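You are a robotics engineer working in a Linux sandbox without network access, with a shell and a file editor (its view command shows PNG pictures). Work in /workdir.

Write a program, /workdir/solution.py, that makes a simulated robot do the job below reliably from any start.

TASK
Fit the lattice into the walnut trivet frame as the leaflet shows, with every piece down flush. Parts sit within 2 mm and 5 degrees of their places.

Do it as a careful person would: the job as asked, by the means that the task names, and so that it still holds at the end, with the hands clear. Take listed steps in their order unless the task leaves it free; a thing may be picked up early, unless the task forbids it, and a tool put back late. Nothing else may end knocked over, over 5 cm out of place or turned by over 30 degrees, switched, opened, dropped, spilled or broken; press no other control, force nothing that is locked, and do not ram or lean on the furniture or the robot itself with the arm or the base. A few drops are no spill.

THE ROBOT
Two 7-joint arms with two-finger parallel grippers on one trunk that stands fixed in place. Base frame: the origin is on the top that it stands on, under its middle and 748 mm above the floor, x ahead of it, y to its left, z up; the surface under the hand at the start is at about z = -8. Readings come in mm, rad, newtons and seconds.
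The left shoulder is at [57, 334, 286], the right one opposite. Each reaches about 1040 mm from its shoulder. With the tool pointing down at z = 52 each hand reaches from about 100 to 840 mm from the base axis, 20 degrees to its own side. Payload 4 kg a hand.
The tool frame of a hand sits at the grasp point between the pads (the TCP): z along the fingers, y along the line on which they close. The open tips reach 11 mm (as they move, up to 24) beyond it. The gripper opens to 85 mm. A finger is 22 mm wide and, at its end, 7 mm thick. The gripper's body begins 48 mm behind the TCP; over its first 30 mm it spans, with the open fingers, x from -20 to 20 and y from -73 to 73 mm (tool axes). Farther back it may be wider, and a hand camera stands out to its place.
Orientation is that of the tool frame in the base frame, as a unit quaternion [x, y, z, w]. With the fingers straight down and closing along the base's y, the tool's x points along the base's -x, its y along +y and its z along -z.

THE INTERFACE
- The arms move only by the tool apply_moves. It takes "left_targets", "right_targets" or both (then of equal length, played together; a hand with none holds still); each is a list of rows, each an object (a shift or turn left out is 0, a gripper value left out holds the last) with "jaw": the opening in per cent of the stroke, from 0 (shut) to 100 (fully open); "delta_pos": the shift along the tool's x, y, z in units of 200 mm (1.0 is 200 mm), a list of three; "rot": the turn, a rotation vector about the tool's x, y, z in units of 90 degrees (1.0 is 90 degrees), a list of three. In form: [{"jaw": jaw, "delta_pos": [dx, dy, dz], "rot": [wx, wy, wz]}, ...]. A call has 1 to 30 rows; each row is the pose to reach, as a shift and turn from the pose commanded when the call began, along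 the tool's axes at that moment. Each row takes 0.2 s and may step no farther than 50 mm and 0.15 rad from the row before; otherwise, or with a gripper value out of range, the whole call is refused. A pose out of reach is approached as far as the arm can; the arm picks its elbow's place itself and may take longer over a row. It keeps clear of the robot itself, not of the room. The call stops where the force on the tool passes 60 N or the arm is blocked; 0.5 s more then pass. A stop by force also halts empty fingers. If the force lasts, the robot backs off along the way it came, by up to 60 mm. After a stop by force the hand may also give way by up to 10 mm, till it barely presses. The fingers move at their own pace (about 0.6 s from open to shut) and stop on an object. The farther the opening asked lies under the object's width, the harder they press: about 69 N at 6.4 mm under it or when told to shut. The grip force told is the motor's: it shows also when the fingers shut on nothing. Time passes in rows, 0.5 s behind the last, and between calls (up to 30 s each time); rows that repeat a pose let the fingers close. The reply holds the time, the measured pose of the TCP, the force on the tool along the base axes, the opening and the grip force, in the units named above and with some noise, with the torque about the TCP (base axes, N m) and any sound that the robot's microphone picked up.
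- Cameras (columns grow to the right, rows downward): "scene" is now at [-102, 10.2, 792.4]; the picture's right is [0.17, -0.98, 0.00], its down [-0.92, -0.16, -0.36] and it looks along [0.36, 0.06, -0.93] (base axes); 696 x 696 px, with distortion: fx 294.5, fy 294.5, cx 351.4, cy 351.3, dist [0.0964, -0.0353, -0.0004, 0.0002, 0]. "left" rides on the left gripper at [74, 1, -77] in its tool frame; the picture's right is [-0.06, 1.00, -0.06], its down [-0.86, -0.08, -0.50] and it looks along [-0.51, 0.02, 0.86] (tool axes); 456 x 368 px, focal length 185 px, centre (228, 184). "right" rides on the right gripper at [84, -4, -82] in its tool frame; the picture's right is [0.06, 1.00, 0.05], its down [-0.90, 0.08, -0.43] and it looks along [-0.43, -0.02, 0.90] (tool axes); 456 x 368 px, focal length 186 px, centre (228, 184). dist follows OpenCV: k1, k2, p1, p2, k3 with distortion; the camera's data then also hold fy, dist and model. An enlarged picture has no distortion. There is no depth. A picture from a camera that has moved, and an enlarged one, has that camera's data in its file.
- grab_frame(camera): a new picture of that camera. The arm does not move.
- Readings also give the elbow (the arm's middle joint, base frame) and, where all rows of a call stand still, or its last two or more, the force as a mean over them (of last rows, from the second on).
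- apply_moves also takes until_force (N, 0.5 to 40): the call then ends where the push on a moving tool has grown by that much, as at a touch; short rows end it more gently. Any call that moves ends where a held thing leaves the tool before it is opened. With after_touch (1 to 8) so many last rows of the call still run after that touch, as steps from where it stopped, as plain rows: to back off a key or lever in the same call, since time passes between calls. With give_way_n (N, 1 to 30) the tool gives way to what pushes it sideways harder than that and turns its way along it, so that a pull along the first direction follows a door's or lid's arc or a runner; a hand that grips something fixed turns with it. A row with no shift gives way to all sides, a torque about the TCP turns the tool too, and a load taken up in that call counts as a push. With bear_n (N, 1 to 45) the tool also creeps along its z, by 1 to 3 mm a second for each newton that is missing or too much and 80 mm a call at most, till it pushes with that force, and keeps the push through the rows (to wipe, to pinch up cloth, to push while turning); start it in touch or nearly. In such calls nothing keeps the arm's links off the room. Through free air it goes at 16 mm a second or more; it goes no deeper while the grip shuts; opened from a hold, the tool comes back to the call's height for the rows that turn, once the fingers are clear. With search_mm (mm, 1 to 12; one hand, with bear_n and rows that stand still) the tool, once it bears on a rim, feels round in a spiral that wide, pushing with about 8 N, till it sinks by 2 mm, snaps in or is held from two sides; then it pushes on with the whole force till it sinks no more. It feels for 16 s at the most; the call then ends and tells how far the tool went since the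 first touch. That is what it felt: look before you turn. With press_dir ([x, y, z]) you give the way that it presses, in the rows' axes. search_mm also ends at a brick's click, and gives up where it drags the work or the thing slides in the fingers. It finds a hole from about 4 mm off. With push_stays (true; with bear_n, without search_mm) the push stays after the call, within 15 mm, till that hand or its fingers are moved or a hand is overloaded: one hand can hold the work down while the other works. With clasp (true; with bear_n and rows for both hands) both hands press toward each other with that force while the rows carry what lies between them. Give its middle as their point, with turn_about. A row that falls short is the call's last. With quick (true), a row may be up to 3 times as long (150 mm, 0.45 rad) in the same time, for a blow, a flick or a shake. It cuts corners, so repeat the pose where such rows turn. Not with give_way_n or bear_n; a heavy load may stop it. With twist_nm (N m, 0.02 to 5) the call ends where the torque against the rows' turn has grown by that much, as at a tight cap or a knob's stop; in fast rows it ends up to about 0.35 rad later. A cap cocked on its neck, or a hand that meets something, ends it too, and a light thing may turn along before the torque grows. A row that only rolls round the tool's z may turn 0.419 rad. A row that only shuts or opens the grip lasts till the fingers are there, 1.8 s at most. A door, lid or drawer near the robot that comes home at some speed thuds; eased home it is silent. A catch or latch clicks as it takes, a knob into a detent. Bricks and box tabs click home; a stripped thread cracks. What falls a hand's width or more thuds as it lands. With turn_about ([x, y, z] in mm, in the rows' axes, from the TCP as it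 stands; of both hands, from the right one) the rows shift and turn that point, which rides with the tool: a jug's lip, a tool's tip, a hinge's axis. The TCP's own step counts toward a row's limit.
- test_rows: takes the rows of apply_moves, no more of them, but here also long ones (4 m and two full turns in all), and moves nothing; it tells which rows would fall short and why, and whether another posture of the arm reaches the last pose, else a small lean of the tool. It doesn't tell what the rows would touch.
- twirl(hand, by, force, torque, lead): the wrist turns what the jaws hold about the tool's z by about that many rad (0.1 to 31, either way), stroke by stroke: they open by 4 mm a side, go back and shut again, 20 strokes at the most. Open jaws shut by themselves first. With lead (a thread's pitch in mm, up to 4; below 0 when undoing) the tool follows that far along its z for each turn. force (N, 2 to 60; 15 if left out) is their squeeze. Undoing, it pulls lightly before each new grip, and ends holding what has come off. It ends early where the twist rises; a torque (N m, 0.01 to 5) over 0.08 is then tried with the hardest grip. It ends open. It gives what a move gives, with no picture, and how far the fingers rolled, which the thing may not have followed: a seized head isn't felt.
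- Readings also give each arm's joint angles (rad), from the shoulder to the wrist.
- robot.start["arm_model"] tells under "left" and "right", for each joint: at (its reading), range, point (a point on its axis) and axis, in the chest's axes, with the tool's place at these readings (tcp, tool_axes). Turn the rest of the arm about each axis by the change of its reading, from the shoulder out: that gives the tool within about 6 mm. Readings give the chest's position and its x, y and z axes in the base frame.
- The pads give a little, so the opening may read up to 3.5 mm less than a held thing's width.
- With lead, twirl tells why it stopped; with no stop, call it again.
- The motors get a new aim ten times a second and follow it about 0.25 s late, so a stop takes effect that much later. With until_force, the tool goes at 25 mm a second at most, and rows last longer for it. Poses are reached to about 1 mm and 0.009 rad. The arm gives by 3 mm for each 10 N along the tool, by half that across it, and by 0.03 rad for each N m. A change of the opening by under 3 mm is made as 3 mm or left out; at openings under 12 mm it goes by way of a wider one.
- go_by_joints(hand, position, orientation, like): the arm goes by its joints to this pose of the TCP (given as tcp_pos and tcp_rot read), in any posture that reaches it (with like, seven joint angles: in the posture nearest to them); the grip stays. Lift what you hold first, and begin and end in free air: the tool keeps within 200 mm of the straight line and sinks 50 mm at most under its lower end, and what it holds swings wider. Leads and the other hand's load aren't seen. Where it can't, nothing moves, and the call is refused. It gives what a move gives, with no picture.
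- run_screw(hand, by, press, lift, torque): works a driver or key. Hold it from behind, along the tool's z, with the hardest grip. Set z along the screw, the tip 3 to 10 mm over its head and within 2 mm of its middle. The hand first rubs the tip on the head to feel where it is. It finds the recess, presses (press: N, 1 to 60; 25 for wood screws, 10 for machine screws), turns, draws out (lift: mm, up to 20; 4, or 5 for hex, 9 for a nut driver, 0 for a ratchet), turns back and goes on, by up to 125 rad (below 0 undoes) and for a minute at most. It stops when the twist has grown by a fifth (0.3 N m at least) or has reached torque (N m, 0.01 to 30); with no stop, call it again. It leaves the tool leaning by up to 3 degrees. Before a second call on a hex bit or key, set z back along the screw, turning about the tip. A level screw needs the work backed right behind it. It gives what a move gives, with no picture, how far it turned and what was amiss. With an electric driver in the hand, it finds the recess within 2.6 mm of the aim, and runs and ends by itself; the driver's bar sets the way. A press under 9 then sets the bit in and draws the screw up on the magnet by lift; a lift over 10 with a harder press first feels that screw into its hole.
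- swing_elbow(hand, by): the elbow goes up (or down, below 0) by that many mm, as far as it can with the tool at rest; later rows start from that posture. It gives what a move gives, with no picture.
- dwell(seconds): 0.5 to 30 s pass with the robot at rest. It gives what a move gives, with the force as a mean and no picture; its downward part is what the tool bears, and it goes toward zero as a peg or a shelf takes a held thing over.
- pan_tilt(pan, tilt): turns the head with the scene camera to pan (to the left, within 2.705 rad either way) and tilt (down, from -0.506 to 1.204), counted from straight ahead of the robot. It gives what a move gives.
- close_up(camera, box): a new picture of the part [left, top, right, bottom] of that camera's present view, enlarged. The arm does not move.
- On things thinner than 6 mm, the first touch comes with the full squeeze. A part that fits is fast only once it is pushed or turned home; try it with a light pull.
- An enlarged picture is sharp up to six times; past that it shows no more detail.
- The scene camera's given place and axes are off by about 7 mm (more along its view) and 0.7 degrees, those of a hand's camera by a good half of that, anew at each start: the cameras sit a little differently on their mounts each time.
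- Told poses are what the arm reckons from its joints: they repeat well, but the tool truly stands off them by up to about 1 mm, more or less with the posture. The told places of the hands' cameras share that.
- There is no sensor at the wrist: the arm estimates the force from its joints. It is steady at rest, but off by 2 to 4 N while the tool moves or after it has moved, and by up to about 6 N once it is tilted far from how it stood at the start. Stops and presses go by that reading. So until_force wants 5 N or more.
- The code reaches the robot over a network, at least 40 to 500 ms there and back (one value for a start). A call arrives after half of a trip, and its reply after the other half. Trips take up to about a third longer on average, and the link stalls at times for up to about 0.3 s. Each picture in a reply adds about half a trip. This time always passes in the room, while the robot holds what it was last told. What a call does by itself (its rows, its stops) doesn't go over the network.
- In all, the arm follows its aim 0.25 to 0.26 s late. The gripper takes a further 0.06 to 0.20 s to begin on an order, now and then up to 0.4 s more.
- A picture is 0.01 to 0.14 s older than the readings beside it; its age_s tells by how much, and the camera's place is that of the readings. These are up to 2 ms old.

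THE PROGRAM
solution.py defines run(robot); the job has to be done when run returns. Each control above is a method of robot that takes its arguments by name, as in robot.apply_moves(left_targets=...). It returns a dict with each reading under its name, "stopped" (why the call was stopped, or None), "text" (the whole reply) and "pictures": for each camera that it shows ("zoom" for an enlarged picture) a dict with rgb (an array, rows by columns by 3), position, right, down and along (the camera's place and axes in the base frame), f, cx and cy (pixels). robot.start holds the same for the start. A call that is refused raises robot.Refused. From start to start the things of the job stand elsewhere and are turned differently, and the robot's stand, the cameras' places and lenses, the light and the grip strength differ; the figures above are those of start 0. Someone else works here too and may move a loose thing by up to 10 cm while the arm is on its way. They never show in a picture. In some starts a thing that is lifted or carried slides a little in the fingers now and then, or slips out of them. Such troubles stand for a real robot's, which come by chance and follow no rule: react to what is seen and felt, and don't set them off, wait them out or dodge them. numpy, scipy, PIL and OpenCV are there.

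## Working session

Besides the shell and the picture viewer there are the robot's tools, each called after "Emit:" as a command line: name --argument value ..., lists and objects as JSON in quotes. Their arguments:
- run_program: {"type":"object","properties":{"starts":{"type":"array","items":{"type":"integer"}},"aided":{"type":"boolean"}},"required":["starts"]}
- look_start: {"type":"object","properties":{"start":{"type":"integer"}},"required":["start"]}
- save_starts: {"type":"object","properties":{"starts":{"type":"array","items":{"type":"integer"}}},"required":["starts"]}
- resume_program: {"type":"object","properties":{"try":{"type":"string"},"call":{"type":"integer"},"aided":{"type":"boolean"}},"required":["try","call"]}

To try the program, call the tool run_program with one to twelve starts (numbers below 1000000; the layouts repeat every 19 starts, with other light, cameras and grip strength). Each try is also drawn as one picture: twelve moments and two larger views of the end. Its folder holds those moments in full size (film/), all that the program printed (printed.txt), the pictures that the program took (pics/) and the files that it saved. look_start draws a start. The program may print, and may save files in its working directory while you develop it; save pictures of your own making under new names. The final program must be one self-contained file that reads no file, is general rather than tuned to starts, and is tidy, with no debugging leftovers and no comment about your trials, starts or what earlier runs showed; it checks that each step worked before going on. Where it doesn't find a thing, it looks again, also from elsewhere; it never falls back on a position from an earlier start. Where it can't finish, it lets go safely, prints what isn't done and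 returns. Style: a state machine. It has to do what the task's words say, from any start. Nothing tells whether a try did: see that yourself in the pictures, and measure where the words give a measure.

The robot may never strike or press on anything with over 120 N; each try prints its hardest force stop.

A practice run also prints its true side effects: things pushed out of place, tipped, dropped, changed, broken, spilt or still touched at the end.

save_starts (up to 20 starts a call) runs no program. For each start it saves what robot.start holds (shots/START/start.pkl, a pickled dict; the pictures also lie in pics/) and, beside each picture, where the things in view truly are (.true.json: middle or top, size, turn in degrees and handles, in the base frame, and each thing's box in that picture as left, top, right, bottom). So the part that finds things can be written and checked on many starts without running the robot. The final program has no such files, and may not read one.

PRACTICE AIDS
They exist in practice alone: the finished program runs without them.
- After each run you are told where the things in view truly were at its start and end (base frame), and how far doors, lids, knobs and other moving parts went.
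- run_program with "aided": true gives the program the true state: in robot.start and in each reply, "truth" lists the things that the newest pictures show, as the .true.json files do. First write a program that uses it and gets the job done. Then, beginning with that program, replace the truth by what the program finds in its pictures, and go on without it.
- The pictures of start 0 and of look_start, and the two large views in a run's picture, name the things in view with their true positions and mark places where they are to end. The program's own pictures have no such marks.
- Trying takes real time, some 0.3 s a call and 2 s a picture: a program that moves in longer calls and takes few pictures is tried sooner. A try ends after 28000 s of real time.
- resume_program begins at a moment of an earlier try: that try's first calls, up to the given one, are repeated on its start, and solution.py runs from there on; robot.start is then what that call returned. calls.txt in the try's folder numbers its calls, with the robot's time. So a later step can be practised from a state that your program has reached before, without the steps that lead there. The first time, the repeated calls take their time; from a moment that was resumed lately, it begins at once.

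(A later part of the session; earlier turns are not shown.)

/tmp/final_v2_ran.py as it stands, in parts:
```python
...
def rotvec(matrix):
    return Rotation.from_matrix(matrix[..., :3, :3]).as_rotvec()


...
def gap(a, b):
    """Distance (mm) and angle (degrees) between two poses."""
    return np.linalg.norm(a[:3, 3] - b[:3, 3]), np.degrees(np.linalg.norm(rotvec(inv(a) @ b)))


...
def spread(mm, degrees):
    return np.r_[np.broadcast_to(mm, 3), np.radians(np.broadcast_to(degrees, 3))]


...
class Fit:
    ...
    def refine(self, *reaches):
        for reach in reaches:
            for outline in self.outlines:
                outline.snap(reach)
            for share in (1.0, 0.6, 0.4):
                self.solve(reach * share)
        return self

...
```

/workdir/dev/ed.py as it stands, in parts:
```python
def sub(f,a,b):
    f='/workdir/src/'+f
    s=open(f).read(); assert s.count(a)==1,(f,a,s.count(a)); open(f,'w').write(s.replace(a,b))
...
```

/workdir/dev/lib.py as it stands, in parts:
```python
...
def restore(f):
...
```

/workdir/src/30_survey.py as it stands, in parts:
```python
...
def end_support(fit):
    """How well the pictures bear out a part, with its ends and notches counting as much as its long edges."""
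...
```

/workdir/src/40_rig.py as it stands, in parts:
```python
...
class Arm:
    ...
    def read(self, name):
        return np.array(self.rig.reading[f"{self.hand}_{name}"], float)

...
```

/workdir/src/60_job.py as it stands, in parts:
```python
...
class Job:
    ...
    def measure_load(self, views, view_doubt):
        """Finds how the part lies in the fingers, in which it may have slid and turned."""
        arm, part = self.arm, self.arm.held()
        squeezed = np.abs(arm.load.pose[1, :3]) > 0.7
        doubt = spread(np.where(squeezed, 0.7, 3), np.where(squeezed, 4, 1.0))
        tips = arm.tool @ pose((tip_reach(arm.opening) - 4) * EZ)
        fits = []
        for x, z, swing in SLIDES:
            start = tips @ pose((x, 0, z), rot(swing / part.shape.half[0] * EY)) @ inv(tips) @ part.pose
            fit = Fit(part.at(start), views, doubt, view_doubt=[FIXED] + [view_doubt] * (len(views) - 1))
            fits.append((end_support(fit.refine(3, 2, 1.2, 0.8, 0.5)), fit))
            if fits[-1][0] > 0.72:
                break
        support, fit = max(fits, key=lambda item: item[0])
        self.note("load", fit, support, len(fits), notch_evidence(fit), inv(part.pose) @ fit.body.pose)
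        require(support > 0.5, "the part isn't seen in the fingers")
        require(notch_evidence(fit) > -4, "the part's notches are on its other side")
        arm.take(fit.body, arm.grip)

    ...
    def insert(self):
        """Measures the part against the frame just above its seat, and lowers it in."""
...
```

View /tmp/m.png

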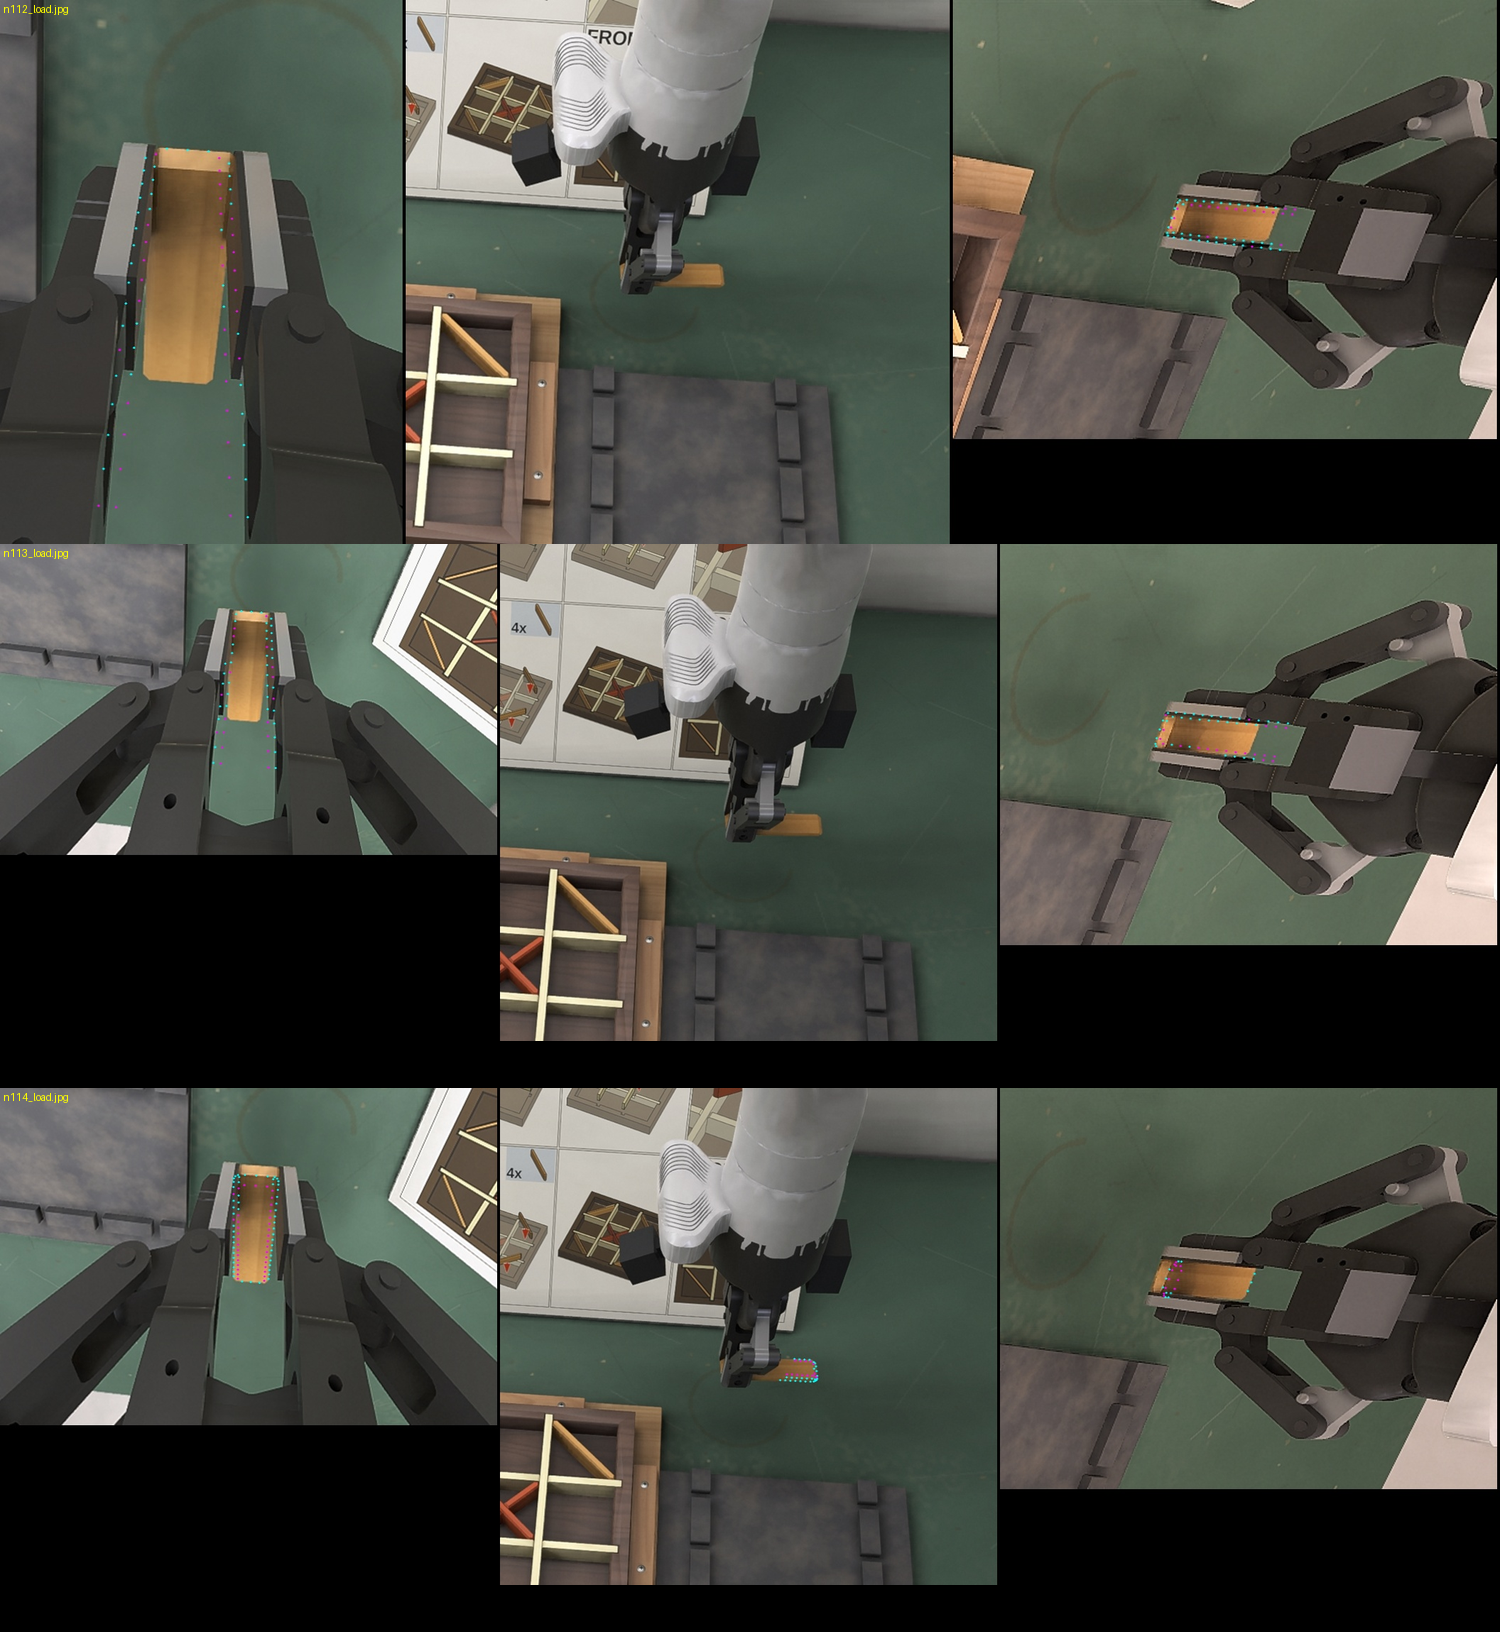

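```bash
cd /workdir && cat src/25_fit.py && cat dev/lib.py && grep -n -A12 "def end_support" src/*.py && cat src/40_rig.py
```

```text
# ---------------------------------------------------------------- fitting shapes to pictures

CONTRAST = np.float32([[0.33, 0.33, 0.33], [1.2, -1.2, 0.0], [0.4, 0.4, -0.8]]).T


class Outline:
    """The edge points of a body that one view shows, and the picture's edges near them."""

    def __init__(self, view, body, others=()):
        self.view, shape = view, body.shape
        eye, points = view.pose[:3, 3], apply(body.pose, shape.points)
        rays = unit(apply(inv(body.pose), eye) - shape.points)
        facing = np.einsum("nkj,nj->nk", shape.normals, rays)
        seen = (facing.max(1) > 0.08) & (np.abs((shape.tangents * rays).sum(1)) < 0.9)
        seen = np.flatnonzero(seen & view.shows(view.project(points)[0], 5))
        seen = seen[~body.hides(points[seen], eye)]
        for other in (*others, *view.blockers):
            seen = seen[~other.hides(points[seen] + 2.5 * unit(eye - points[seen]), eye)]
        self.points, self.tangents = shape.points[seen], shape.tangents[seen]
        self.outer = facing[seen].min(1) <= 0.08
        self.outward = shape.normals[seen].sum(1) * self.outer[:, None]

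    def place(self, body_pose, scale=1.0):
        self.world = apply(body_pose, self.points * scale)
        self.pixels, self.depth = self.view.project(self.world)
        along = unit(self.view.project(self.world + self.tangents @ body_pose[:3, :3].T)[0] - self.pixels)
        self.along, self.across = along, along[:, ::-1] * (1, -1)
        self.grain = np.median(self.depth) / self.view.f

    def strengths(self, reach):
        """Offsets (pixels) across the edges, and the picture's contrast at each of them."""
        step = max(0.7, reach / self.grain / 24)
        offsets = step * np.arange(-(n := int(max(reach / self.grain, 2.0) / step) + 4), n + 1)
        line = self.pixels[:, None] + offsets[None, :, None] * self.across[:, None]
        colours = sum(np.float32(cv2.remap(self.view.rgb, np.float32(line + t * self.along[:, None]), None,
                                           cv2.INTER_LINEAR, borderMode=cv2.BORDER_REPLICATE))
                      for t in np.linspace(-1, 1, 5) * max(2.0, 0.8 / self.grain))
        slope = ndimage.gaussian_filter1d(colours, 1.1, axis=1, order=1)
        slope /= ndimage.uniform_filter1d(colours, 15, axis=1) + 75
        return offsets[3:-3], 4 * np.linalg.norm(slope @ CONTRAST, axis=2)[:, 3:-3]

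    def align(self, reach, angle=0.0):
        """Aims at the shift and turn of the whole outline that meets the most edges."""
        offsets, strength = self.strengths(1.5 * reach)
        strength = np.pad(np.sqrt(np.minimum(strength, 0.5)), ((0, 0), (1, 1)), "mean")
        radial = self.pixels - self.pixels.mean(0)
        lever = radial[:, 0] * self.across[:, 1] - radial[:, 1] * self.across[:, 0]
        shifts = offsets[np.abs(offsets) <= max(reach / self.grain, 1.5)]
        turns = np.linspace(-angle, angle, 9 if angle else 1)
        moves = np.array(list(itertools.product(shifts, shifts, turns))) @ np.c_[self.across, lever].T
        index = np.clip(np.rint((moves - offsets[0]) / (offsets[1] - offsets[0])) + 1, 0, len(offsets) + 1)
        best = strength[np.arange(len(lever)), index.astype(int)].sum(1).argmax()
        self.targets, self.trust = self.pixels + moves[best][:, None] * self.across, np.ones(len(lever))

    def snap(self, reach):
        """Aims each point at the clearest edge near it."""
        offsets, strength = self.strengths(reach)
        before, here, after = strength[:, :-2], strength[:, 1:-1], strength[:, 2:]
        merit = np.where((here > before) & (here >= after), np.sqrt(here), 0)
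        best = (merit * np.exp(-(offsets[1:-1] / offsets[-1]) ** 2)).argmax(1)
        before, here, after, merit = (a[np.arange(len(best)), best] for a in (before, here, after, merit))
        fine = np.clip(0.5 * (after - before) / np.maximum(2 * here - before - after, 1e-6), -0.5, 0.5)
        self.targets = self.pixels + (offsets[best + 1] + fine * (offsets[1] - offsets[0]))[:, None] * self.across
        self.trust = np.clip((merit ** 2 - 0.03) / 0.15, 0, 1)

    def errors(self):
        """How far (mm) each point is from its aim, and how that changes as the point moves."""
        flat = (self.pixels - self.view.centre) / self.view.f
        slope = np.c_[self.across, -(self.across * flat).sum(1)] @ self.view.pose[:3, :3].T
        return ((self.targets - self.pixels) * self.across).sum(1) * self.depth / self.view.f, slope

    def support(self):
        """For each point, how well (0 to 1) an edge of the picture bears it out."""
        self.snap(1.5)
        return self.trust * np.exp(-(self.errors()[0] / (0.45 + 0.6 * self.grain)) ** 2)


def nudge(twist):
    return pose(twist[:3], rot(twist[3:6]))


def spread(mm, degrees):
    return np.r_[np.broadcast_to(mm, 3), np.radians(np.broadcast_to(degrees, 3))]


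def twist_slopes(frame, points, slope):
    return np.c_[slope @ frame[:3, :3], np.cross(points - frame[:3, 3], slope) @ frame[:3, :3]]


FIXED = spread(1e-3, 1e-4)


class Fit:
    """Moves a body, the views and the cameras' mounts, each within its doubt, till the edges agree."""

    def __init__(self, body, views, doubt, others=(), view_doubt=spread(0.3, 0.04), mount_doubt=FIXED,
                 scale_doubt=1e-6):
        self.start, self.body, self.others = body, body, others
        self.origins = [view.pose for view in views]
        self.views = [replace(view) for view in views]
        self.cameras = sorted({view.camera for view in views})
        view_doubts = np.broadcast_to(view_doubt, (len(views), 6)).ravel()
        self.doubt = np.r_[doubt, scale_doubt, view_doubts, np.tile(mount_doubt, len(self.cameras))]
        self.x = np.zeros(len(self.doubt))
        self.trace()

    def view_slots(self, view):
        own = 7 + 6 * self.views.index(view)
        mount = 7 + 6 * (len(self.views) + self.cameras.index(view.camera))
        return np.arange(own, own + 6), np.arange(mount, mount + 6)

    def mount(self, camera):
        return nudge(self.x[7 + 6 * (len(self.views) + self.cameras.index(camera)):])

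    def trace(self):
        outlines = [Outline(view, self.body, self.others) for view in self.views]
        self.outlines = [outline for outline in outlines if len(outline.points) >= 6]
        self.update()

    def update(self):
        self.body, self.scale = self.start.at(self.start.pose @ nudge(self.x)), 1 + self.x[6]
        for view, origin in zip(self.views, self.origins):
            own, mount = self.view_slots(view)
            view.pose = origin @ nudge(self.x[own] + self.x[mount])
        for outline in self.outlines:
            outline.place(self.body.pose, self.scale)

    def solve(self, tolerance):
        matrix, vector = np.diag(self.doubt ** -2), -self.x * self.doubt ** -2
        for outline in self.outlines:
            error, slope = outline.errors()
            eye = -twist_slopes(outline.view.pose, outline.world, slope)
            size = (slope * (outline.world - self.body.centre)).sum(1)
            jac = np.c_[twist_slopes(self.body.pose, outline.world, slope), size, eye, eye]
            slots = np.concatenate([np.arange(7), *self.view_slots(outline.view)])
            weight = outline.trust * np.where(outline.outer, 1.0, 0.4) / (0.2 + outline.grain) ** 2
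            weight /= (1 + (error / max(tolerance, 0.8 * outline.grain)) ** 2) ** 2
            # A light thing looks a little wider on a dark ground; such widening must not count as nearness.
            swell = np.sign((slope @ self.body.pose[:3, :3] * outline.outward).sum(1))
            swell = np.c_[swell, swell * outline.points[:, 0] / self.body.shape.half[0]]
            pull = jac - swell @ np.linalg.solve(swell.T * weight @ swell + 4 * np.eye(2), swell.T * weight @ jac)
            matrix[np.ix_(slots, slots)] += pull.T * weight @ jac
            vector[slots] += pull.T * weight @ error
        self.x += np.linalg.solve(matrix, vector)
        self.update()

    def align(self, reach, degrees=0.0):
        for outline in self.outlines:
            outline.align(reach, np.radians(degrees))
        for tolerance in (100.0, reach, reach / 2):
            self.solve(tolerance)
        self.trace()
        return self

    def follow(self, view_poses):
        """Takes the edges from where each view, registered by itself, has the body."""
        self.outlines = [outline for outline in self.outlines if view_poses[self.views.index(outline.view)] is not None]
        for outline in self.outlines:
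            registered = replace(outline.view, pose=view_poses[self.views.index(outline.view)])
            outline.targets, outline.trust = registered.project(outline.world)[0], np.ones(len(outline.world))
        for tolerance in (100.0, 100.0, 10.0):
            self.solve(tolerance)
        self.trace()
        return self

    def refine(self, *reaches):
        for reach in reaches:
            for outline in self.outlines:
                outline.snap(reach)
            for share in (1.0, 0.6, 0.4):
                self.solve(reach * share)
        return self

    def supports(self):
        """For each view that shows the body, the share of its outline that the picture bears out."""
        return [np.average(o.support(), weights=np.where(o.outer, 1.0, 0.2)) for o in self.outlines]

    def support(self, camera=None):
        weights = [len(outline.points) * (camera in (None, outline.view.camera)) for outline in self.outlines]
        return float(np.average(self.supports(), weights=weights)) if any(weights) else 0.0


def register(view, body):
    """The pose in which the view fits the body best, tried from all sides; None if it doesn't fit."""
    ray, fits = body.centre - view.pose[:3, 3], [(0.5, None)]
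    steps = np.array([*(20 * view.pose[:3, :2].T), 0.007 * ray + 4 * unit(ray)])
    starts = {*itertools.product((0,), (0,), range(-5, 6)), *itertools.product((0, 1, -1), (0, 1, -1), (0, 2, -2))}
    for shift in sorted(starts, key=np.linalg.norm) @ steps:
        fit = Fit(body.at(pose(shift) @ body.pose), [view], spread(15, (1, 1, 5)), view_doubt=FIXED)
        fit.align(18, 3).refine(3, 2, 1.2, 0.8, 0.6)
        fits.append((fit.support(), body.pose @ inv(fit.body.pose) @ view.pose))
        if fits[-1][0] > 0.68:
            break
    return max(fits, key=lambda item: item[0])[1]


class Plan:
    """A top view of the area that holds the given points; rows run along the base's y, columns along its x."""

    def __init__(self, points, grain):
        self.grain, self.low = grain, points[:, :2].min(0)
        self.size = tuple((np.ptp(points[:, :2], axis=0) / grain).astype(int).tolist())

    def to_pixels(self, view, z):
        lens = np.array([[view.f, 0, view.centre[0]], [0, view.f, view.centre[1]], [0, 0, 1]])
        level = np.array([[self.grain, 0, self.low[0]], [0, self.grain, self.low[1]], [0, 0, z], [0, 0, 1]])
        return lens @ inv(view.pose)[:3] @ level

    def warp(self, view, image, z):
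        return cv2.warpPerspective(image, self.to_pixels(view, z), self.size,
                                   flags=cv2.INTER_LINEAR | cv2.WARP_INVERSE_MAP)

    def unwarp(self, view, image, z):
        return cv2.warpPerspective(image, self.to_pixels(view, z), view.rgb.shape[1::-1])

    def place(self, column, row):
        return self.low + self.grain * np.stack([column, row], -1)

    def cells(self, z):
        rows, columns = np.indices(self.size[::-1])
        return np.dstack([self.place(columns, rows), np.full(rows.shape, z)])

    def match(self, image, pattern, radius, yaws, method=cv2.TM_CCOEFF_NORMED):
        """Score, place and yaw at which pattern(x, y) fits the top view best."""
        n = int(radius / self.grain)
        y, x = np.mgrid[-n:n + 1, -n:n + 1] * self.grain
        image, found = np.pad(image, n, "edge"), []
        for yaw in yaws:
            c, s = np.cos(yaw), np.sin(yaw)
            scores = cv2.matchTemplate(image, np.float32(pattern(c * x + s * y, c * y - s * x)), method)
            _, score, _, (column, row) = cv2.minMaxLoc(scores)
            found.append((score, self.place(column, row), yaw))
        return max(found, key=lambda item: item[0])


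WITHIN_REACH = block((0, 450, 900), (-700, 0, 700), (0,))
SURROUNDINGS = block((-500, 400, 1350), (-1050, 0, 1050), (0,))


def find_frame(view):
    """The frame's rough pose and size: a dark square in a rim of light wood. None if it isn't in view."""
    plan, rim = Plan(WITHIN_REACH, 3.0), Kit.FRAME_HEIGHT + Kit.BOARD_HEIGHT
    rgb = np.float32(plan.warp(view, cv2.blur(view.rgb, (3, 3)), Kit.BOARD_HEIGHT))
    warmth = np.clip(rgb[..., 0] - rgb[..., 2], 0, 70) + np.random.default_rng(0).random(rgb.shape[:2], np.float32)
    found = []
    for scale in (0.91, 0.955, 1.0, 1.045, 1.09):
        def pattern(x, y):
            return np.interp(np.maximum(abs(x), abs(y)) / scale,
                             (Kit.OUTER, Kit.OUTER + 4, Kit.BOARD - 2, Kit.BOARD + 2), (0.3, 1, 1, 0))
        found.append((*plan.match(warmth, pattern, 165, np.radians(np.arange(-135, -45, 3))), scale))
    score, place, yaw, scale = max(found, key=lambda item: item[0])
    if score < 0.4:
        return None
    return pose((*place, rim * scale - 6)) @ turn(yaw * EZ), scale


def fit_jig(frame_pose, scale, views):
    """Fits the frame in its jig, its size and the cameras' mounts to the views."""
    jig = Body(Kit(scale).jig, frame_pose)
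    fit = Fit(jig, views, spread((15, 15, 6), (0.01, 0.01, 5)), (), spread(0.5, 0.06), spread(5, 0.6), 0.05)
    return fit.follow([register(view, jig) for view in views]).refine(1.5, 1.0, 0.7)
import glob, pickle, time, sys, os, json
for _f in sorted(glob.glob('/workdir/src/*.py')):
    exec(compile(open(_f).read(), _f, 'exec'))
np.set_printoptions(precision=2, suppress=True, linewidth=170)
sys.path.insert(0,'/workdir/dev')
from mont import mont
def load(d):
    D=pickle.load(open(d+'/data.pkl','rb')); V={}
    for v in D['views']:
        V[v['tag']]=View(v['camera'],v['told'],v['told'].copy(),v['f'],v['centre'],np.ascontiguousarray(cv2.imread(f"{d}/v_{v['tag']}.png")[...,::-1]))
        V[v['tag']].r=v['r']
    T=[]
    for t in D['truth']:
        if not any(u['name']==t['name'] and np.linalg.norm(np.subtract(u['centre'],t['centre']))<8 for u in T): T.append(t)
    return V,T,D['start']
def overlay(view,bodies,others=(),box=None,k=1):
    im=view.rgb.copy(); lo=np.zeros(2)
    if box is not None:
        px=view.project(box)[0]; lo=np.clip(px.min(0),0,np.array(im.shape[1::-1])-20).astype(int); hi=np.maximum(px.max(0).astype(int),lo+20); im=im[lo[1]:hi[1],lo[0]:hi[0]]
    im=cv2.resize(im,None,fx=k,fy=k,interpolation=cv2.INTER_CUBIC)
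    for b in bodies:
        o=Outline(view,b,[x for x in others if x is not b])
        if len(o.points)==0: continue
        o.place(b.pose)
        for p,a in zip(o.pixels,o.along):
            p=(p-lo+.5)*k-.5
            cv2.line(im,tuple(np.int32((p-1.5*a)*16).tolist()),tuple(np.int32((p+1.5*a)*16).tolist()),(0,255,255),1,cv2.LINE_AA,4)
    return im
def yaw_of(T): return np.degrees(np.arctan2(T[1,0],T[0,0]))
DIRS=sorted(glob.glob('/workdir/runs/008_*'),key=lambda d:int(d.split('start')[-1]))
def loadcal(d):
    V,T,S=load(d); c=pickle.load(open('/workdir/dev/cal.pkl','rb'))[d]
    for k in V: V[k].pose=c['views'][k]
    return V,T,S,Kit(c['s']),c['pose']
KIND={'long lattice strip':'strip','cherry corner brace':'cherry','red notched brace':'red'}
def add_blockers(V,S):
    K={h:Kinematics(S,h) for h in HANDS}
    for v in V.values():
        v.blockers=[MAST]+[b for h in HANDS for b in arm_bulk(K[h],v.r[h+'_joint angles'],v.r[h+'_gripper_width'])]
def perr(p,kind,P):
    best=None
    for sym in [np.eye(4),turn(np.pi*EZ)]+([turn(np.pi*EX),turn(np.pi*EY)] if kind=='cherry' else []):
        g=gap(p.pose@sym,P)
        if best is None or g[1]<best[1]: best=g
    return best
class FakeRobot:
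    Refused=Exception
    def __init__(s,start): s.start=start
def restore(f):
    D=pickle.load(open(f,'rb')); start=pickle.load(open(os.path.dirname(f)+'/start.pkl','rb'))
    job=Job(FakeRobot(start)); job.rig.reading=D['reading']; kit=Kit(D['scale']); sc=job.scene=Scene.__new__(Scene); sc.set_frame(kit,D['frame'])
    sc.unconfirmed=[]; sc.table=Table(*D['table']) if 'table' in D else Table(pose((*np.mean(D['span'],0),0))@turn(-np.pi/2*EZ),np.array([625.,430])); sc.plan=Plan(sc.table.spots(1,1),2.5); sc.table_area=np.uint8(sc.table.holds(sc.plan.cells(0),10)); sc.leaflet=Body(leaflet_shape(D['leaflet'][0]),D['leaflet'][1],'leaflet')
    sc.holders=[Body(kit.holders[i],p,'holder') for i,p in D['holders']]
    sc.loose=[Body(kit.parts[k],p,k) for k,p in D['loose']]
    for s,p in zip(sc.seats,D['fitted']): s.part=None if p is None else Body(kit.parts[s.kind],p,s.kind)
    job.planner=Planner(job.rig,sc); job.seats=leaflet_steps(kit)
    for h,a in job.rig.arms.items():
        a.aim=a.tool; a.rest=D['rest'][h] if 'rest' in D else a.q
        if D['loads'][h]:
            k,p,w,o=D['loads'][h]; a.load=Body(kit.parts[k],p,k); a.grip=Hold(inv(p),o,w); job.arm=a
    job.note=lambda *a:None
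    if 'views' in D:
        D['V']=[View(v['camera'],v['told'],v['origin'],v['f'],v['centre'],cv2.imdecode(v['jpg'],1),job.rig.bulk()) for v in D['views']]
        D['VF']=[replace(v,pose=u['pose']) for v,u in zip(D['V'],D['views'])]
    return job,D
def start_view(S):
    p=S['pictures']['scene']; K=np.array([[p['f'],0,p['cx']-.5],[0,p['f'],p['cy']-.5],[0,0,1]])
    rgb=cv2.undistort(np.uint8(p['rgb']),K,np.array(p['dist'],float)); P=Camera.pose_of(p)
    return View('scene',P,P.copy(),p['f'],K[:2,2],rgb)
def truth_of(n):
    T=[]
    for f in glob.glob(f'/workdir/shots/{n}/pics/*.true.json'):
        J=json.load(open(f)); J=J if isinstance(J,list) else J.get('things',J)
        for t in J:
            if not any(u['name']==t['name'] and np.linalg.norm(np.subtract(u['centre'],t['centre']))<8 for u in T): T.append(t)
    return T
src/30_survey.py:102:def end_support(fit):
src/30_survey.py-103-    """How well the pictures bear out a part, with its ends and notches counting as much as its long edges."""
src/30_survey.py-104-    if not fit.outlines:
src/30_survey.py-105-        return 0.0
src/30_survey.py-106-    support, across, outer = (np.concatenate(column) for column in zip(
src/30_survey.py-107-        *((outline.support(), np.abs(outline.tangents[:, 0]) < 0.9, outline.outer) for outline in fit.outlines)))
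src/30_survey.py-108-    weights = np.where(outer, 1.0, 0.3)
src/30_survey.py-109-    ends, sides = (support[group] @ weights[group] / (weights[group].sum() + 0.3) for group in (across, ~across))
src/30_survey.py-110-    return float(np.sqrt(ends * sides))
src/30_survey.py-111-
src/30_survey.py-112-
src/30_survey.py-113-PART_DOUBT = spread(5, (8, 5, 5))
src/30_survey.py-114-SURE = 0.68
# ---------------------------------------------------------------- driving the robot

def between(a, b, shares):
    twist = rotvec(inv(a) @ b)
    return [pose(a[:3, 3] + t * (b - a)[:3, 3], a[:3, :3] @ rot(t * twist)) for t in shares]


def raised(tools, height):
    return pose(height * EZ) @ tools


class Arm:
    """One arm with its hand and camera. aim is the pose last commanded; load (in tool axes) is held with grip."""

    def __init__(self, rig, hand):
        self.rig, self.hand = rig, hand
        self.kinematics, self.camera = Kinematics(rig.robot.start, hand), Camera(rig.robot, hand)
        self.aim, self.rest, self.load, self.grip = self.tool, self.q, None, None
        self.mount = inv(self.tool) @ Camera.pose_of(rig.robot.start["pictures"][hand])
        balls = self.bulk()[0]
        self.column = Balls(balls.centres[:7], balls.radii[:7])

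    def read(self, name):
        return np.array(self.rig.reading[f"{self.hand}_{name}"], float)

    @property
    def tool(self):
        return pose(self.read("tcp_pos"), Rotation.from_quat(self.read("tcp_rot")).as_matrix())

    @property
    def q(self):
        return self.read("joint angles")

    @property
    def opening(self):
        return float(np.clip(self.read("gripper_width"), self.grip.width if self.load else 0.0, FULL_OPENING))

    @property
    def other(self):
        return self.rig.arms[OTHER[self.hand]]

    def bulk(self, q=None):
        return arm_bulk(self.kinematics, self.q if q is None else q, self.opening, self.tool if q is None else None)

    def held(self):
        return self.load.at(self.tool @ self.load.pose)

    def take(self, part, hold):
        self.load = part.at(inv(self.tool) @ part.pose)
        self.grip = replace(hold, tool=inv(self.load.pose))

    def grips(self, width):
        return max(width - 4.0, 1.5) < self.read("gripper_width") < width + 2.5

    def arrived(self, goal, stopped):
        distance, angle = gap(self.tool, goal)
        there = not stopped and distance < 2.5 and angle < 1.5
        way = (goal - self.aim)[:3, 3]
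        short = between(self.aim, goal, [(self.tool - self.aim)[:3, 3] @ way / max(way @ way, 1.0)])[0]
        self.aim = goal if there else short if max(gap(short, self.tool)) < 1.5 else self.tool
        return there

    def move(self, goal, step=40.0, **options):
        """Goes straight to the goal; tells whether it got there."""
        distance, angle = gap(self.aim, goal)
        count = int(max(distance, 5.5 * angle) / step) + 1
        path = between(self.aim, goal, np.arange(1, count + 1) / count)
        for first in range(0, len(path), 30):
            leg = path[first:first + 30]
            rows = [{"delta_pos": (row[:3, 3] / 200).tolist(), "rot": (rotvec(row) / (np.pi / 2)).tolist()}
                    for row in inv(self.aim) @ leg]
            if not self.arrived(leg[-1], self.rig.call("apply_moves", **{self.hand + "_targets": rows}, **options)):
                return False
        return True

    def set_jaws(self, opening):
        self.rig.call("apply_moves", **{self.hand + "_targets": [{"jaw": 100 * opening / FULL_OPENING}] * 2})

    def swing_to(self, q, halvings=3):
        """Goes by the joints to a posture, in shorter swings if one won't do; tells whether it got there."""
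        goal = self.kinematics.forward(q)[0][0]
        try:
            stopped = self.rig.call("go_by_joints", hand=self.hand, position=goal[:3, 3].tolist(), like=list(q),
                                    orientation=Rotation.from_matrix(goal[:3, :3]).as_quat().tolist())
        except self.rig.robot.Refused:
            return halvings > 0 and all(self.swing_to(via, halvings - 1) for via in ((self.q + q) / 2, q))
        return self.arrived(goal, stopped)

    def look(self, points, grain):
        return replace(self.camera.look(self.tool @ self.mount, points, grain), blockers=self.rig.bulk())


class Rig:
    """The robot and its latest readings."""

    def __init__(self, robot):
        self.robot, self.reading, self.calibrated = robot, robot.start, False
        self.arms = {hand: Arm(self, hand) for hand in HANDS}
        self.cameras = {"scene": Camera(robot, "scene"), **{hand: arm.camera for hand, arm in self.arms.items()}}
        self.head = Camera.pose_of(robot.start["pictures"]["scene"])

    def call(self, control, **arguments):
        self.reading = getattr(self.robot, control)(**arguments)
        return self.reading["stopped"]

    def bulk(self):
        return [MAST, *(piece for arm in self.arms.values() for piece in arm.bulk())]

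    def turn_head(self, pan, tilt):
        self.call("pan_tilt", pan=pan, tilt=tilt)
        self.head = Camera.pose_of(self.robot.grab_frame(camera="scene")["pictures"]["scene"])

    def look(self, points, grain):
        return replace(self.cameras["scene"].look(self.head, points, grain), blockers=self.bulk())
```

```bash
cd /workdir && grep -H ' load ' runs/02[5-9]_*/o.txt runs/03*/o.txt | awk '$5>1' | sed 's#runs/##; s#/o.txt:##' | cut -c1-110 | column -t | head -120; grep -h ' load ' runs/02[5-9]_*/o.txt runs/03*/o.txt | wc -l
```

```text
1718bash: column: command not found
```

```bash
cd /workdir && grep -H ' load ' runs/02[5-9]_*/o.txt runs/03*/o.txt | awk '$5>1' | sed 's#runs/##; s#/o.txt:##; s# F .* w# w#' | cut -c1-110 | head -120
```

```text
025_start28  010 load 0.72 4 <-0.3 0.1 0.9|-0.2 -0.0 -0.1> w 6.5
025_start28  098 load 0.70 110 <0.4 -0.1 0.2|-0.1 -0.1 -0.2> w 6.5
025_start29  037 load 0.72 110 <-0.2 -0.4 -0.4|-0.1 -0.0 -0.0> w 5.9
025_start29  065 load 0.72 110 <-0.5 0.2 -0.2|0.2 -0.1 0.0> w 5.9
025_start29  120 load 0.74 6 <-0.9 0.5 0.1|-0.4 -0.6 0.2> w 5.9
025_start32  067 load 0.68 110 <1.0 0.3 2.7|0.3 -6.5 -0.1> w 6.0
025_start47  021 load 0.88 6 <-0.5 3.3 0.1|0.1 0.0 3.7> w 20.3
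025_start47  082 load 0.69 110 <-0.6 0.1 1.9|-0.2 0.9 -0.1> w 6.5
025_start48  032 load 0.87 4 <-0.1 -0.1 4.0|-0.2 -0.2 0.3> w 5.9
025_start48  086 load 0.72 4 <-0.0 0.1 -0.3|0.5 -0.1 0.2> w 5.9
025_start48  094 load 0.71 110 <-0.5 -0.0 -0.7|-0.1 0.1 0.2> w 5.9
025_start51  068 load 0.72 110 <-0.8 0.3 -0.6|-0.2 -0.1 -0.1> w 5.7
025_start51  083 load 0.76 5 <0.3 0.6 -0.7|0.1 0.3 0.0> w 5.7
025_start51  108 load 0.70 110 <0.5 0.4 -0.3|-0.0 -1.4 0.1> w 5.7
025_start51  122 load 0.72 110 <-0.2 -0.3 0.2|0.2 -0.1 -0.3> w 5.7
025_start51  136 load 0.70 110 <0.2 -0.6 1.9|0.1 4.1 0.1> w 5.7
025_start67  071 load 0.74 3 <0.8 0.1 0.8|0.1 0.3 -0.1> w 6.0
025_start67  073 load 0.67 110 <0.7 0.4 0.6|0.1 0.8 -0.0> w 6.0
025_start67  092 load 0.72 6 <-0.6 -0.1 0.6|-0.3 1.1 0.1> w 6.0
025_start67  094 load 0.72 9 <0.4 0.0 -1.0|0.3 -2.3 -0.0> w 6.0
025_start70  052 load 0.71 110 <-0.2 -0.0 0.1|0.1 -0.6 0.5> w 5.8
025_start74  014 load 0.45 110 <-3.3 0.3 -0.8|-0.0 3.0 -0.6> w 6.0
025_start74  017 load 0.51 110 <-2.7 0.7 1.0|0.1 1.6 -0.4> w 6.0
025_start74  031 load 0.62 110 <-0.5 0.5 2.5|0.1 -0.2 -0.2> w 6.0
025_start74  050 load 0.52 110 <0.7 -0.0 -0.4|-0.1 -0.4 -0.0> w 6.0
025_start74  064 load 0.55 110 <0.1 -0.5 -0.9|0.1 0.0 -0.0> w 6.0
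025_start74  078 load 0.57 110 <0.9 -0.3 -1.7|0.1 0.0 -0.0> w 6.0
025_start74  105 load 0.45 110 <1.7 -0.2 1.9|0.1 1.7 0.1> w 6.0
025_start74  108 load 0.54 110 <0.8 0.2 -0.7|-0.1 0.1 -0.1> w 6.0
025_start74  122 load 0.53 110 <-0.1 -0.1 -0.2|-0.1 0.2 -0.1> w 6.0
025_start74  149 load 0.63 110 <0.7 0.3 -0.4|-0.2 -1.6 1.5> w 6.0
025_start74  161 load 0.72 6 <-0.7 -0.6 0.2|0.3 3.2 -1.4> w 6.0
025_start74  163 load 0.44 110 <2.1 -0.3 1.4|0.2 1.5 0.0> w 6.0
025_start74  166 load 0.39 110 <0.3 -0.1 -0.6|0.1 0.3 0.0> w 6.0
025_start74  177 load 0.73 6 <-0.1 -0.3 0.1|0.3 -0.2 0.0> w 6.0
025_start74  186 load 0.66 110 <1.3 0.0 4.1|-0.3 -0.1 -0.2> w 6.0
025_start74  188 load 0.58 110 <-0.9 -0.1 -3.2|0.5 -2.0 0.0> w 6.0
025_start74  197 load 0.71 110 <1.3 -0.5 4.1|-0.2 -0.2 -0.3> w 6.0
025_start74  199 load 0.68 110 <-1.1 0.4 -5.2|0.4 -0.2 -0.0> w 6.0
025_start74  214 load 0.63 110 <0.6 -0.1 -2.3|-0.2 -4.8 -0.3> w 6.0
026_start114  074 load 0.73 6 0.00 <0.4 0.1 0.4|-0.3 -0.1 -0.0> w 6.1
026_start119  110 load 0.73 4 0.00 <0.6 -3.2 0.1|0.4 -0.2 -1.7> w 19.6
026_start119  114 load 0.72 3 0.00 <0.7 0.5 1.4|-0.0 -0.3 0.2> w 6.0
026_start121  023 load 0.87 4 12.55 <-0.3 -1.9 0.0|0.1 -0.1 1.9> w 20.1
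026_start121  102 load 0.72 110 0.00 <-0.1 0.4 0.2|-0.5 0.8 0.0> w 6.3
026_start29  065 load 0.73 6 -1.29 <1.1 0.1 1.0|0.1 -0.0 0.5> w 5.9
027_start117  082 load 0.74 6 0.00 <-0.4 -0.2 0.6|-0.3 -0.9 0.4> w 6.0
027_start4018  088 load 0.71 110 0.00 <-0.1 -0.2 -0.8|0.8 1.8 -0.2> w 6.5
027_start4018  098 load 0.67 110 0.00 <-0.1 -0.3 0.6|0.4 0.4 -0.5> w 6.5
027_start4018  110 load 0.71 110 0.00 <0.2 0.3 -0.3|0.4 -0.2 0.1> w 6.5
027_start4019  086 load 0.73 6 0.00 <0.2 0.1 0.0|0.4 0.1 0.0> w 5.9
027_start4019  094 load 0.74 2 0.00 <0.4 -0.2 0.8|-0.1 -0.4 -0.1> w 5.9
027_start4021  084 load 0.73 9 0.00 <0.6 -0.1 -1.1|0.3 -1.2 -0.2> w 5.9
027_start4022  052 load 0.76 6 1.50 <-0.9 -0.0 -1.7|-0.1 -2.9 0.1> w 5.8
027_start4023  108 load 0.76 13 0.00 <0.6 -2.6 0.1|0.1 -0.2 -2.0> w 20.3
027_start4026  074 load 0.72 6 0.00 <0.0 0.3 0.0|0.9 -0.2 0.2> w 5.9
027_start4026  076 load 0.72 6 0.00 <0.2 0.1 1.1|0.2 -0.3 -0.2> w 5.9
030_start30008  021 load 0.88 4 12.75 <-0.3 -1.9 -0.3|0.1 -0.4 2.3> w 20.1
030_start30017  086 load 0.57 110 9.36 <-1.7 -0.2 1.6|-0.2 1.4 0.0> w 19.5
030_start30019  061 load 0.73 4 1.50 <-0.6 -0.2 1.7|-0.0 1.4 0.0> w 6.0
032_start30019  054 load 0.72 110 1.50 <0.2 -0.2 0.0|-0.2 0.0 0.0> w 6.0
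032_start30019  113 load 0.80 6 0.00 <1.5 -3.5 0.2|-0.1 0.6 -3.4> w 18.8
032_start30076  042 load 0.19 110 0.77 <-4.2 0.4 -0.6|0.3 27.7 0.4> w 4.0
032_start30076  043 load 0.18 110 5.38 <1.5 0.0 -0.3|0.0 25.1 -0.1> w 4.0
032_start30076  044 load 0.19 110 0.56 <-2.6 0.2 -0.4|0.3 30.0 0.6> w 4.0
032_start30076  145 load 0.66 110 0.00 <-0.4 -0.0 0.2|0.0 0.1 -0.4> w 6.0
032_start30076  155 load 0.76 4 0.00 <-0.7 -1.0 0.2|-0.2 0.8 -1.0> w 18.8
035_start50007  054 load 0.69 110 1.50 <-0.2 -0.0 -0.2|-0.1 -0.9 0.1> w 6.0
035_start50014  067 load 0.70 110 0.50 <-0.6 0.0 0.7|-0.9 0.3 0.1> w 6.3
035_start50016  078 load 0.75 3 1.50 <-0.5 -0.1 3.1|0.2 -1.9 0.2> w 5.6
035_start50016  099 load 0.72 6 0.00 <-0.2 0.0 0.5|-0.3 2.3 -0.8> w 5.6
035_start50016  119 load 0.72 4 0.00 <-0.8 -0.3 -0.7|0.1 -0.8 -0.0> w 5.6
035_start50017  080 load 0.73 4 0.00 <-1.0 0.2 0.6|-0.1 0.1 0.3> w 6.5
035_start50017  098 load 0.71 110 0.00 <0.6 -0.1 0.4|0.9 -1.0 0.1> w 6.5
035_start50017  108 load 0.67 110 0.00 <0.2 -0.3 0.1|1.0 -0.5 0.2> w 6.5
035_start50018  102 load 0.72 9 0.00 <-0.4 -0.1 -3.9|0.5 -0.8 -0.0> w 6.1
035_start50018  112 load 0.71 110 0.00 <-0.8 -0.3 -0.6|-0.0 -1.7 0.6> w 6.1
035_start50021  048 load 0.71 110 4.94 <0.7 0.7 0.3|0.1 -0.1 -0.1> w 5.7
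035_start50022  074 load 0.74 6 0.00 <0.4 0.1 0.1|-0.8 0.4 0.1> w 6.9
035_start50022  076 load 0.71 110 0.00 <-0.6 0.4 0.9|-0.4 -1.2 0.2> w 6.4
035_start50025  080 load 0.71 110 -0.07 <0.5 0.6 -2.8|0.5 2.2 -0.8> w 5.9
035_start50025  093 load 0.72 13 0.00 <0.6 0.1 -0.2|-0.1 0.4 0.0> w 5.9
035_start50026  022 load 0.72 5 4.89 <-0.4 -3.3 0.5|0.2 0.2 -0.1> w 18.7
035_start50026  024 load 0.70 110 7.58 <-0.3 -0.4 -0.1|0.1 0.1 0.1> w 6.1
036_start30009  063 load 0.72 4 1.50 <0.8 -0.2 0.3|-0.5 0.8 -0.5> w 5.5
036_start50016  069 load 0.72 110 1.50 <0.3 0.1 -0.7|0.1 -0.2 0.1> w 5.6
036_start50016  104 load 0.73 10 0.00 <0.1 -0.2 0.3|0.4 -0.6 0.4> w 5.6
036_start60009  100 load 0.71 110 0.00 <-0.3 -0.3 -0.1|-0.3 -0.1 0.0> w 6.3
036_start60018  094 load 0.71 110 0.00 <0.3 -0.2 -0.5|0.2 -0.3 -0.7> w 6.5
036_start60018  096 load 0.73 6 0.00 <-0.3 0.0 0.8|0.2 0.3 -0.0> w 6.5
036_start60020  052 load 0.73 4 1.50 <0.1 -0.3 0.8|-0.0 0.3 -0.2> w 6.0
036_start60029  112 load 0.73 102 0.00 <28.3 29.6 -0.3|0.5 0.6 -86.2> w 17.6
036_start60029  113 load 0.72 6 0.00 <-1.2 -3.0 0.2|-0.1 -0.5 8.2> w 17.6
036_start60029  114 load 0.71 110 0.00 <22.1 -31.5 -0.3|-1.0 0.6 82.7> w 17.6
036_start60037  097 load 0.69 110 0.00 <0.0 0.5 0.3|0.2 -0.3 -0.3> w 6.4
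```

```bash
cd /workdir && cp -r src keep/src_run036 && cat dev/ed.py && python3 - <<'P'
import sys; sys.path.insert(0,'dev')
from ed import sub
sub('60_job.py','''        """Finds how the part lies in the fingers, in which it may have slid and turned."""''','''        """Finds how the part lies in the fingers. It may have slid and turned; a large turn needs more evidence."""''')
sub('60_job.py','''            fits.append((end_support(fit.refine(3, 2, 1.2, 0.8, 0.5)), fit))
''','''            fit.refine(3, 2, 1.2, 0.8, 0.5)
            fits.append((end_support(fit) - 0.003 * gap(part.pose, fit.body.pose)[1], fit))
''')
P
cat > dev/loads.py <<'P'
exec(open('/workdir/dev/lib.py').read())
import re
for f in sorted(glob.glob('/workdir/runs/03[0-9]_*/o.txt')):
    for l in open(f):
        w=l.split()
        if len(w)>4 and w[1]=='load' and int(w[3])>3:
            p=os.path.dirname(f)+'/n%s_load.pkl'%w[0]
            job,D=restore(p); got=[]
            job.note=lambda tag,fit,*a: got.append(a)
            try: job.measure_load(D['V'],spread(1,0.08))
            except Setback as e: pass
            s,n,_,T=got[0]
            print(p[14:],'was',w[2],w[3],re.search('<.*>',l).group(),'now %.2f %d'%(s,n),T[:3,3].round(1),np.degrees(rotvec(T)).round(1),flush=True)
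P
timeout 560 python3 dev/loads.py
```

```text
def sub(f,a,b):
    f='/workdir/src/'+f
    s=open(f).read(); assert s.count(a)==1,(f,a,s.count(a)); open(f,'w').write(s.replace(a,b))
def cut(f,a,b,new):
    s=open('/workdir/src/'+f).read(); i=s.index(a); j=s.index(b,i); sub(f,s[i:j],new)
030_start30008/n021_load.pkl was 0.88 4 <-0.3 -1.9 -0.3|0.1 -0.4 2.3> now 0.87 4 [-0.3 -1.9 -0.3] [ 0.1 -0.4  2.3]
030_start30017/n086_load.pkl was 0.57 110 <-1.7 -0.2 1.6|-0.2 1.4 0.0> now 0.57 110 [-1.7 -0.1  1.5] [-0.2  1.4  0.1]
030_start30019/n061_load.pkl was 0.73 4 <-0.6 -0.2 1.7|-0.0 1.4 0.0> now 0.74 1 [-1.  -0.2  0.5] [-0.1  0.3 -0.1]
032_start30019/n054_load.pkl was 0.72 110 <0.2 -0.2 0.0|-0.2 0.0 0.0> now 0.70 110 [ 0.3 -0.2 -0.1] [-0.2  0.2  0. ]
032_start30019/n113_load.pkl was 0.80 6 <1.5 -3.5 0.2|-0.1 0.6 -3.4> now 0.79 6 [ 1.6 -3.5  0.2] [-0.1  0.7 -3.4]
032_start30076/n042_load.pkl was 0.19 110 <-4.2 0.4 -0.6|0.3 27.7 0.4> now 0.14 110 [4.5 0.4 3.6] [0.1 6.1 0.7]
032_start30076/n043_load.pkl was 0.18 110 <1.5 0.0 -0.3|0.0 25.1 -0.1> now 0.13 110 [-9.  -0.3  3.5] [-0.  -1.7 -0.5]
032_start30076/n044_load.pkl was 0.19 110 <-2.6 0.2 -0.4|0.3 30.0 0.6> now 0.14 110 [-9.1  1.  -0.8] [ 0.3 -5.6  1.5]
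032_start30076/n145_load.pkl was 0.66 110 <-0.4 -0.0 0.2|0.0 0.1 -0.4> now 0.67 110 [-0.4 -0.   0.2] [ 0.   0.1 -0.4]
032_start30076/n155_load.pkl was 0.76 4 <-0.7 -1.0 0.2|-0.2 0.8 -1.0> now 0.75 4 [-0.7 -1.1  0.3] [-0.2  0.8 -1. ]
035_start50007/n054_load.pkl was 0.69 110 <-0.2 -0.0 -0.2|-0.1 -0.9 0.1> now 0.69 110 [-0.1 -0.  -0.3] [-0.1 -0.5  0.1]
035_start50014/n067_load.pkl was 0.70 110 <-0.6 0.0 0.7|-0.9 0.3 0.1> now 0.69 110 [-0.6  0.   0.7] [-0.8  0.5  0.1]
035_start50016/n099_load.pkl was 0.72 6 <-0.2 0.0 0.5|-0.3 2.3 -0.8> now 0.71 110 [-0.3  0.1  0.3] [-0.1  1.7 -0.8]
035_start50016/n119_load.pkl was 0.72 4 <-0.8 -0.3 -0.7|0.1 -0.8 -0.0> now 0.76 1 [-0.4 -0.4 -0.3] [ 0.2 -0.3  0.1]
035_start50017/n080_load.pkl was 0.73 4 <-1.0 0.2 0.6|-0.1 0.1 0.3> now 0.71 110 [-0.9  0.2  0.8] [-0.1  0.5  0.3]
035_start50017/n098_load.pkl was 0.71 110 <0.6 -0.1 0.4|0.9 -1.0 0.1> now 0.72 10 [0.6 0.  0.5] [ 0.9 -0.8 -0.1]
035_start50017/n108_load.pkl was 0.67 110 <0.2 -0.3 0.1|1.0 -0.5 0.2> now 0.68 110 [ 0.2 -0.3  0.1] [ 1.  -0.5  0.2]
035_start50018/n102_load.pkl was 0.72 9 <-0.4 -0.1 -3.9|0.5 -0.8 -0.0> now 0.71 110 [-0.  -0.4 -5.2] [ 0.4 -2.2  0.7]
035_start50018/n112_load.pkl was 0.71 110 <-0.8 -0.3 -0.6|-0.0 -1.7 0.6> now 0.74 1 [-0.7 -0.3 -0.1] [-0.  -1.7  0.6]
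035_start50021/n048_load.pkl was 0.71 110 <0.7 0.7 0.3|0.1 -0.1 -0.1> now 0.74 1 [1.  0.6 0.4] [ 0.  -0.  -0.1]
035_start50022/n074_load.pkl was 0.74 6 <0.4 0.1 0.1|-0.8 0.4 0.1> now 0.74 6 [0.4 0.1 0.1] [-0.8  0.4  0.1]
035_start50022/n076_load.pkl was 0.71 110 <-0.6 0.4 0.9|-0.4 -1.2 0.2> now 0.73 1 [-0.6  0.5  1.1] [-0.1 -1.3  0.3]
035_start50025/n080_load.pkl was 0.71 110 <0.5 0.6 -2.8|0.5 2.2 -0.8> now 0.70 110 [ 0.7  0.4 -0.4] [ 0.2 -1.5 -0.1]
035_start50025/n093_load.pkl was 0.72 13 <0.6 0.1 -0.2|-0.1 0.4 0.0> now 0.72 6 [0.2 0.1 0.5] [-0.   1.1  0. ]
035_start50026/n022_load.pkl was 0.72 5 <-0.4 -3.3 0.5|0.2 0.2 -0.1> now 0.72 5 [-0.4 -3.3  0.5] [ 0.2  0.1 -0.1]
035_start50026/n024_load.pkl was 0.70 110 <-0.3 -0.4 -0.1|0.1 0.1 0.1> now 0.70 110 [-0.3 -0.4 -0.1] [0.1 0.1 0.1]
036_start30009/n063_load.pkl was 0.72 4 <0.8 -0.2 0.3|-0.5 0.8 -0.5> now 0.73 4 [ 0.8 -0.2  0.3] [-0.5  0.9 -0.5]
036_start50016/n069_load.pkl was 0.72 110 <0.3 0.1 -0.7|0.1 -0.2 0.1> now 0.72 110 [ 0.4  0.  -0.5] [0.1 0.  0.2]
036_start50016/n104_load.pkl was 0.73 10 <0.1 -0.2 0.3|0.4 -0.6 0.4> now 0.75 1 [-0.4  0.   0.1] [0.4 0.2 0. ]
036_start60009/n100_load.pkl was 0.71 110 <-0.3 -0.3 -0.1|-0.3 -0.1 0.0> now 0.71 110 [-0.3 -0.2  0.1] [-0.2 -0.  -0.1]
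036_start60018/n094_load.pkl was 0.71 110 <0.3 -0.2 -0.5|0.2 -0.3 -0.7> now 0.72 4 [ 0.2 -0.2 -0.5] [ 0.2 -0.4 -0.7]
036_start60018/n096_load.pkl was 0.73 6 <-0.3 0.0 0.8|0.2 0.3 -0.0> now 0.72 2 [-0.9 -0.   1.3] [ 0.1 -0.  -0.1]
036_start60020/n052_load.pkl was 0.73 4 <0.1 -0.3 0.8|-0.0 0.3 -0.2> now 0.72 4 [ 0.2 -0.3  1. ] [ 0.   0.6 -0.2]
036_start60029/n112_load.pkl was 0.73 102 <28.3 29.6 -0.3|0.5 0.6 -86.2> now 0.71 110 [-0.5 -0.5  0.7] [-0.   0.5 -0.2]
036_start60029/n113_load.pkl was 0.72 6 <-1.2 -3.0 0.2|-0.1 -0.5 8.2> now 0.70 110 [-1.9  2.6  0. ] [-0.   0.1 -1.8]
036_start60029/n114_load.pkl was 0.71 110 <22.1 -31.5 -0.3|-1.0 0.6 82.7> now 0.69 110 [ 0.2 -1.2 -0.1] [ 0.  -0.2 -9.2]
036_start60037/n097_load.pkl was 0.69 110 <0.0 0.5 0.3|0.2 -0.3 -0.3> now 0.68 110 [-1.2  0.5  0.5] [ 0.  -0.5 -0.6]
```

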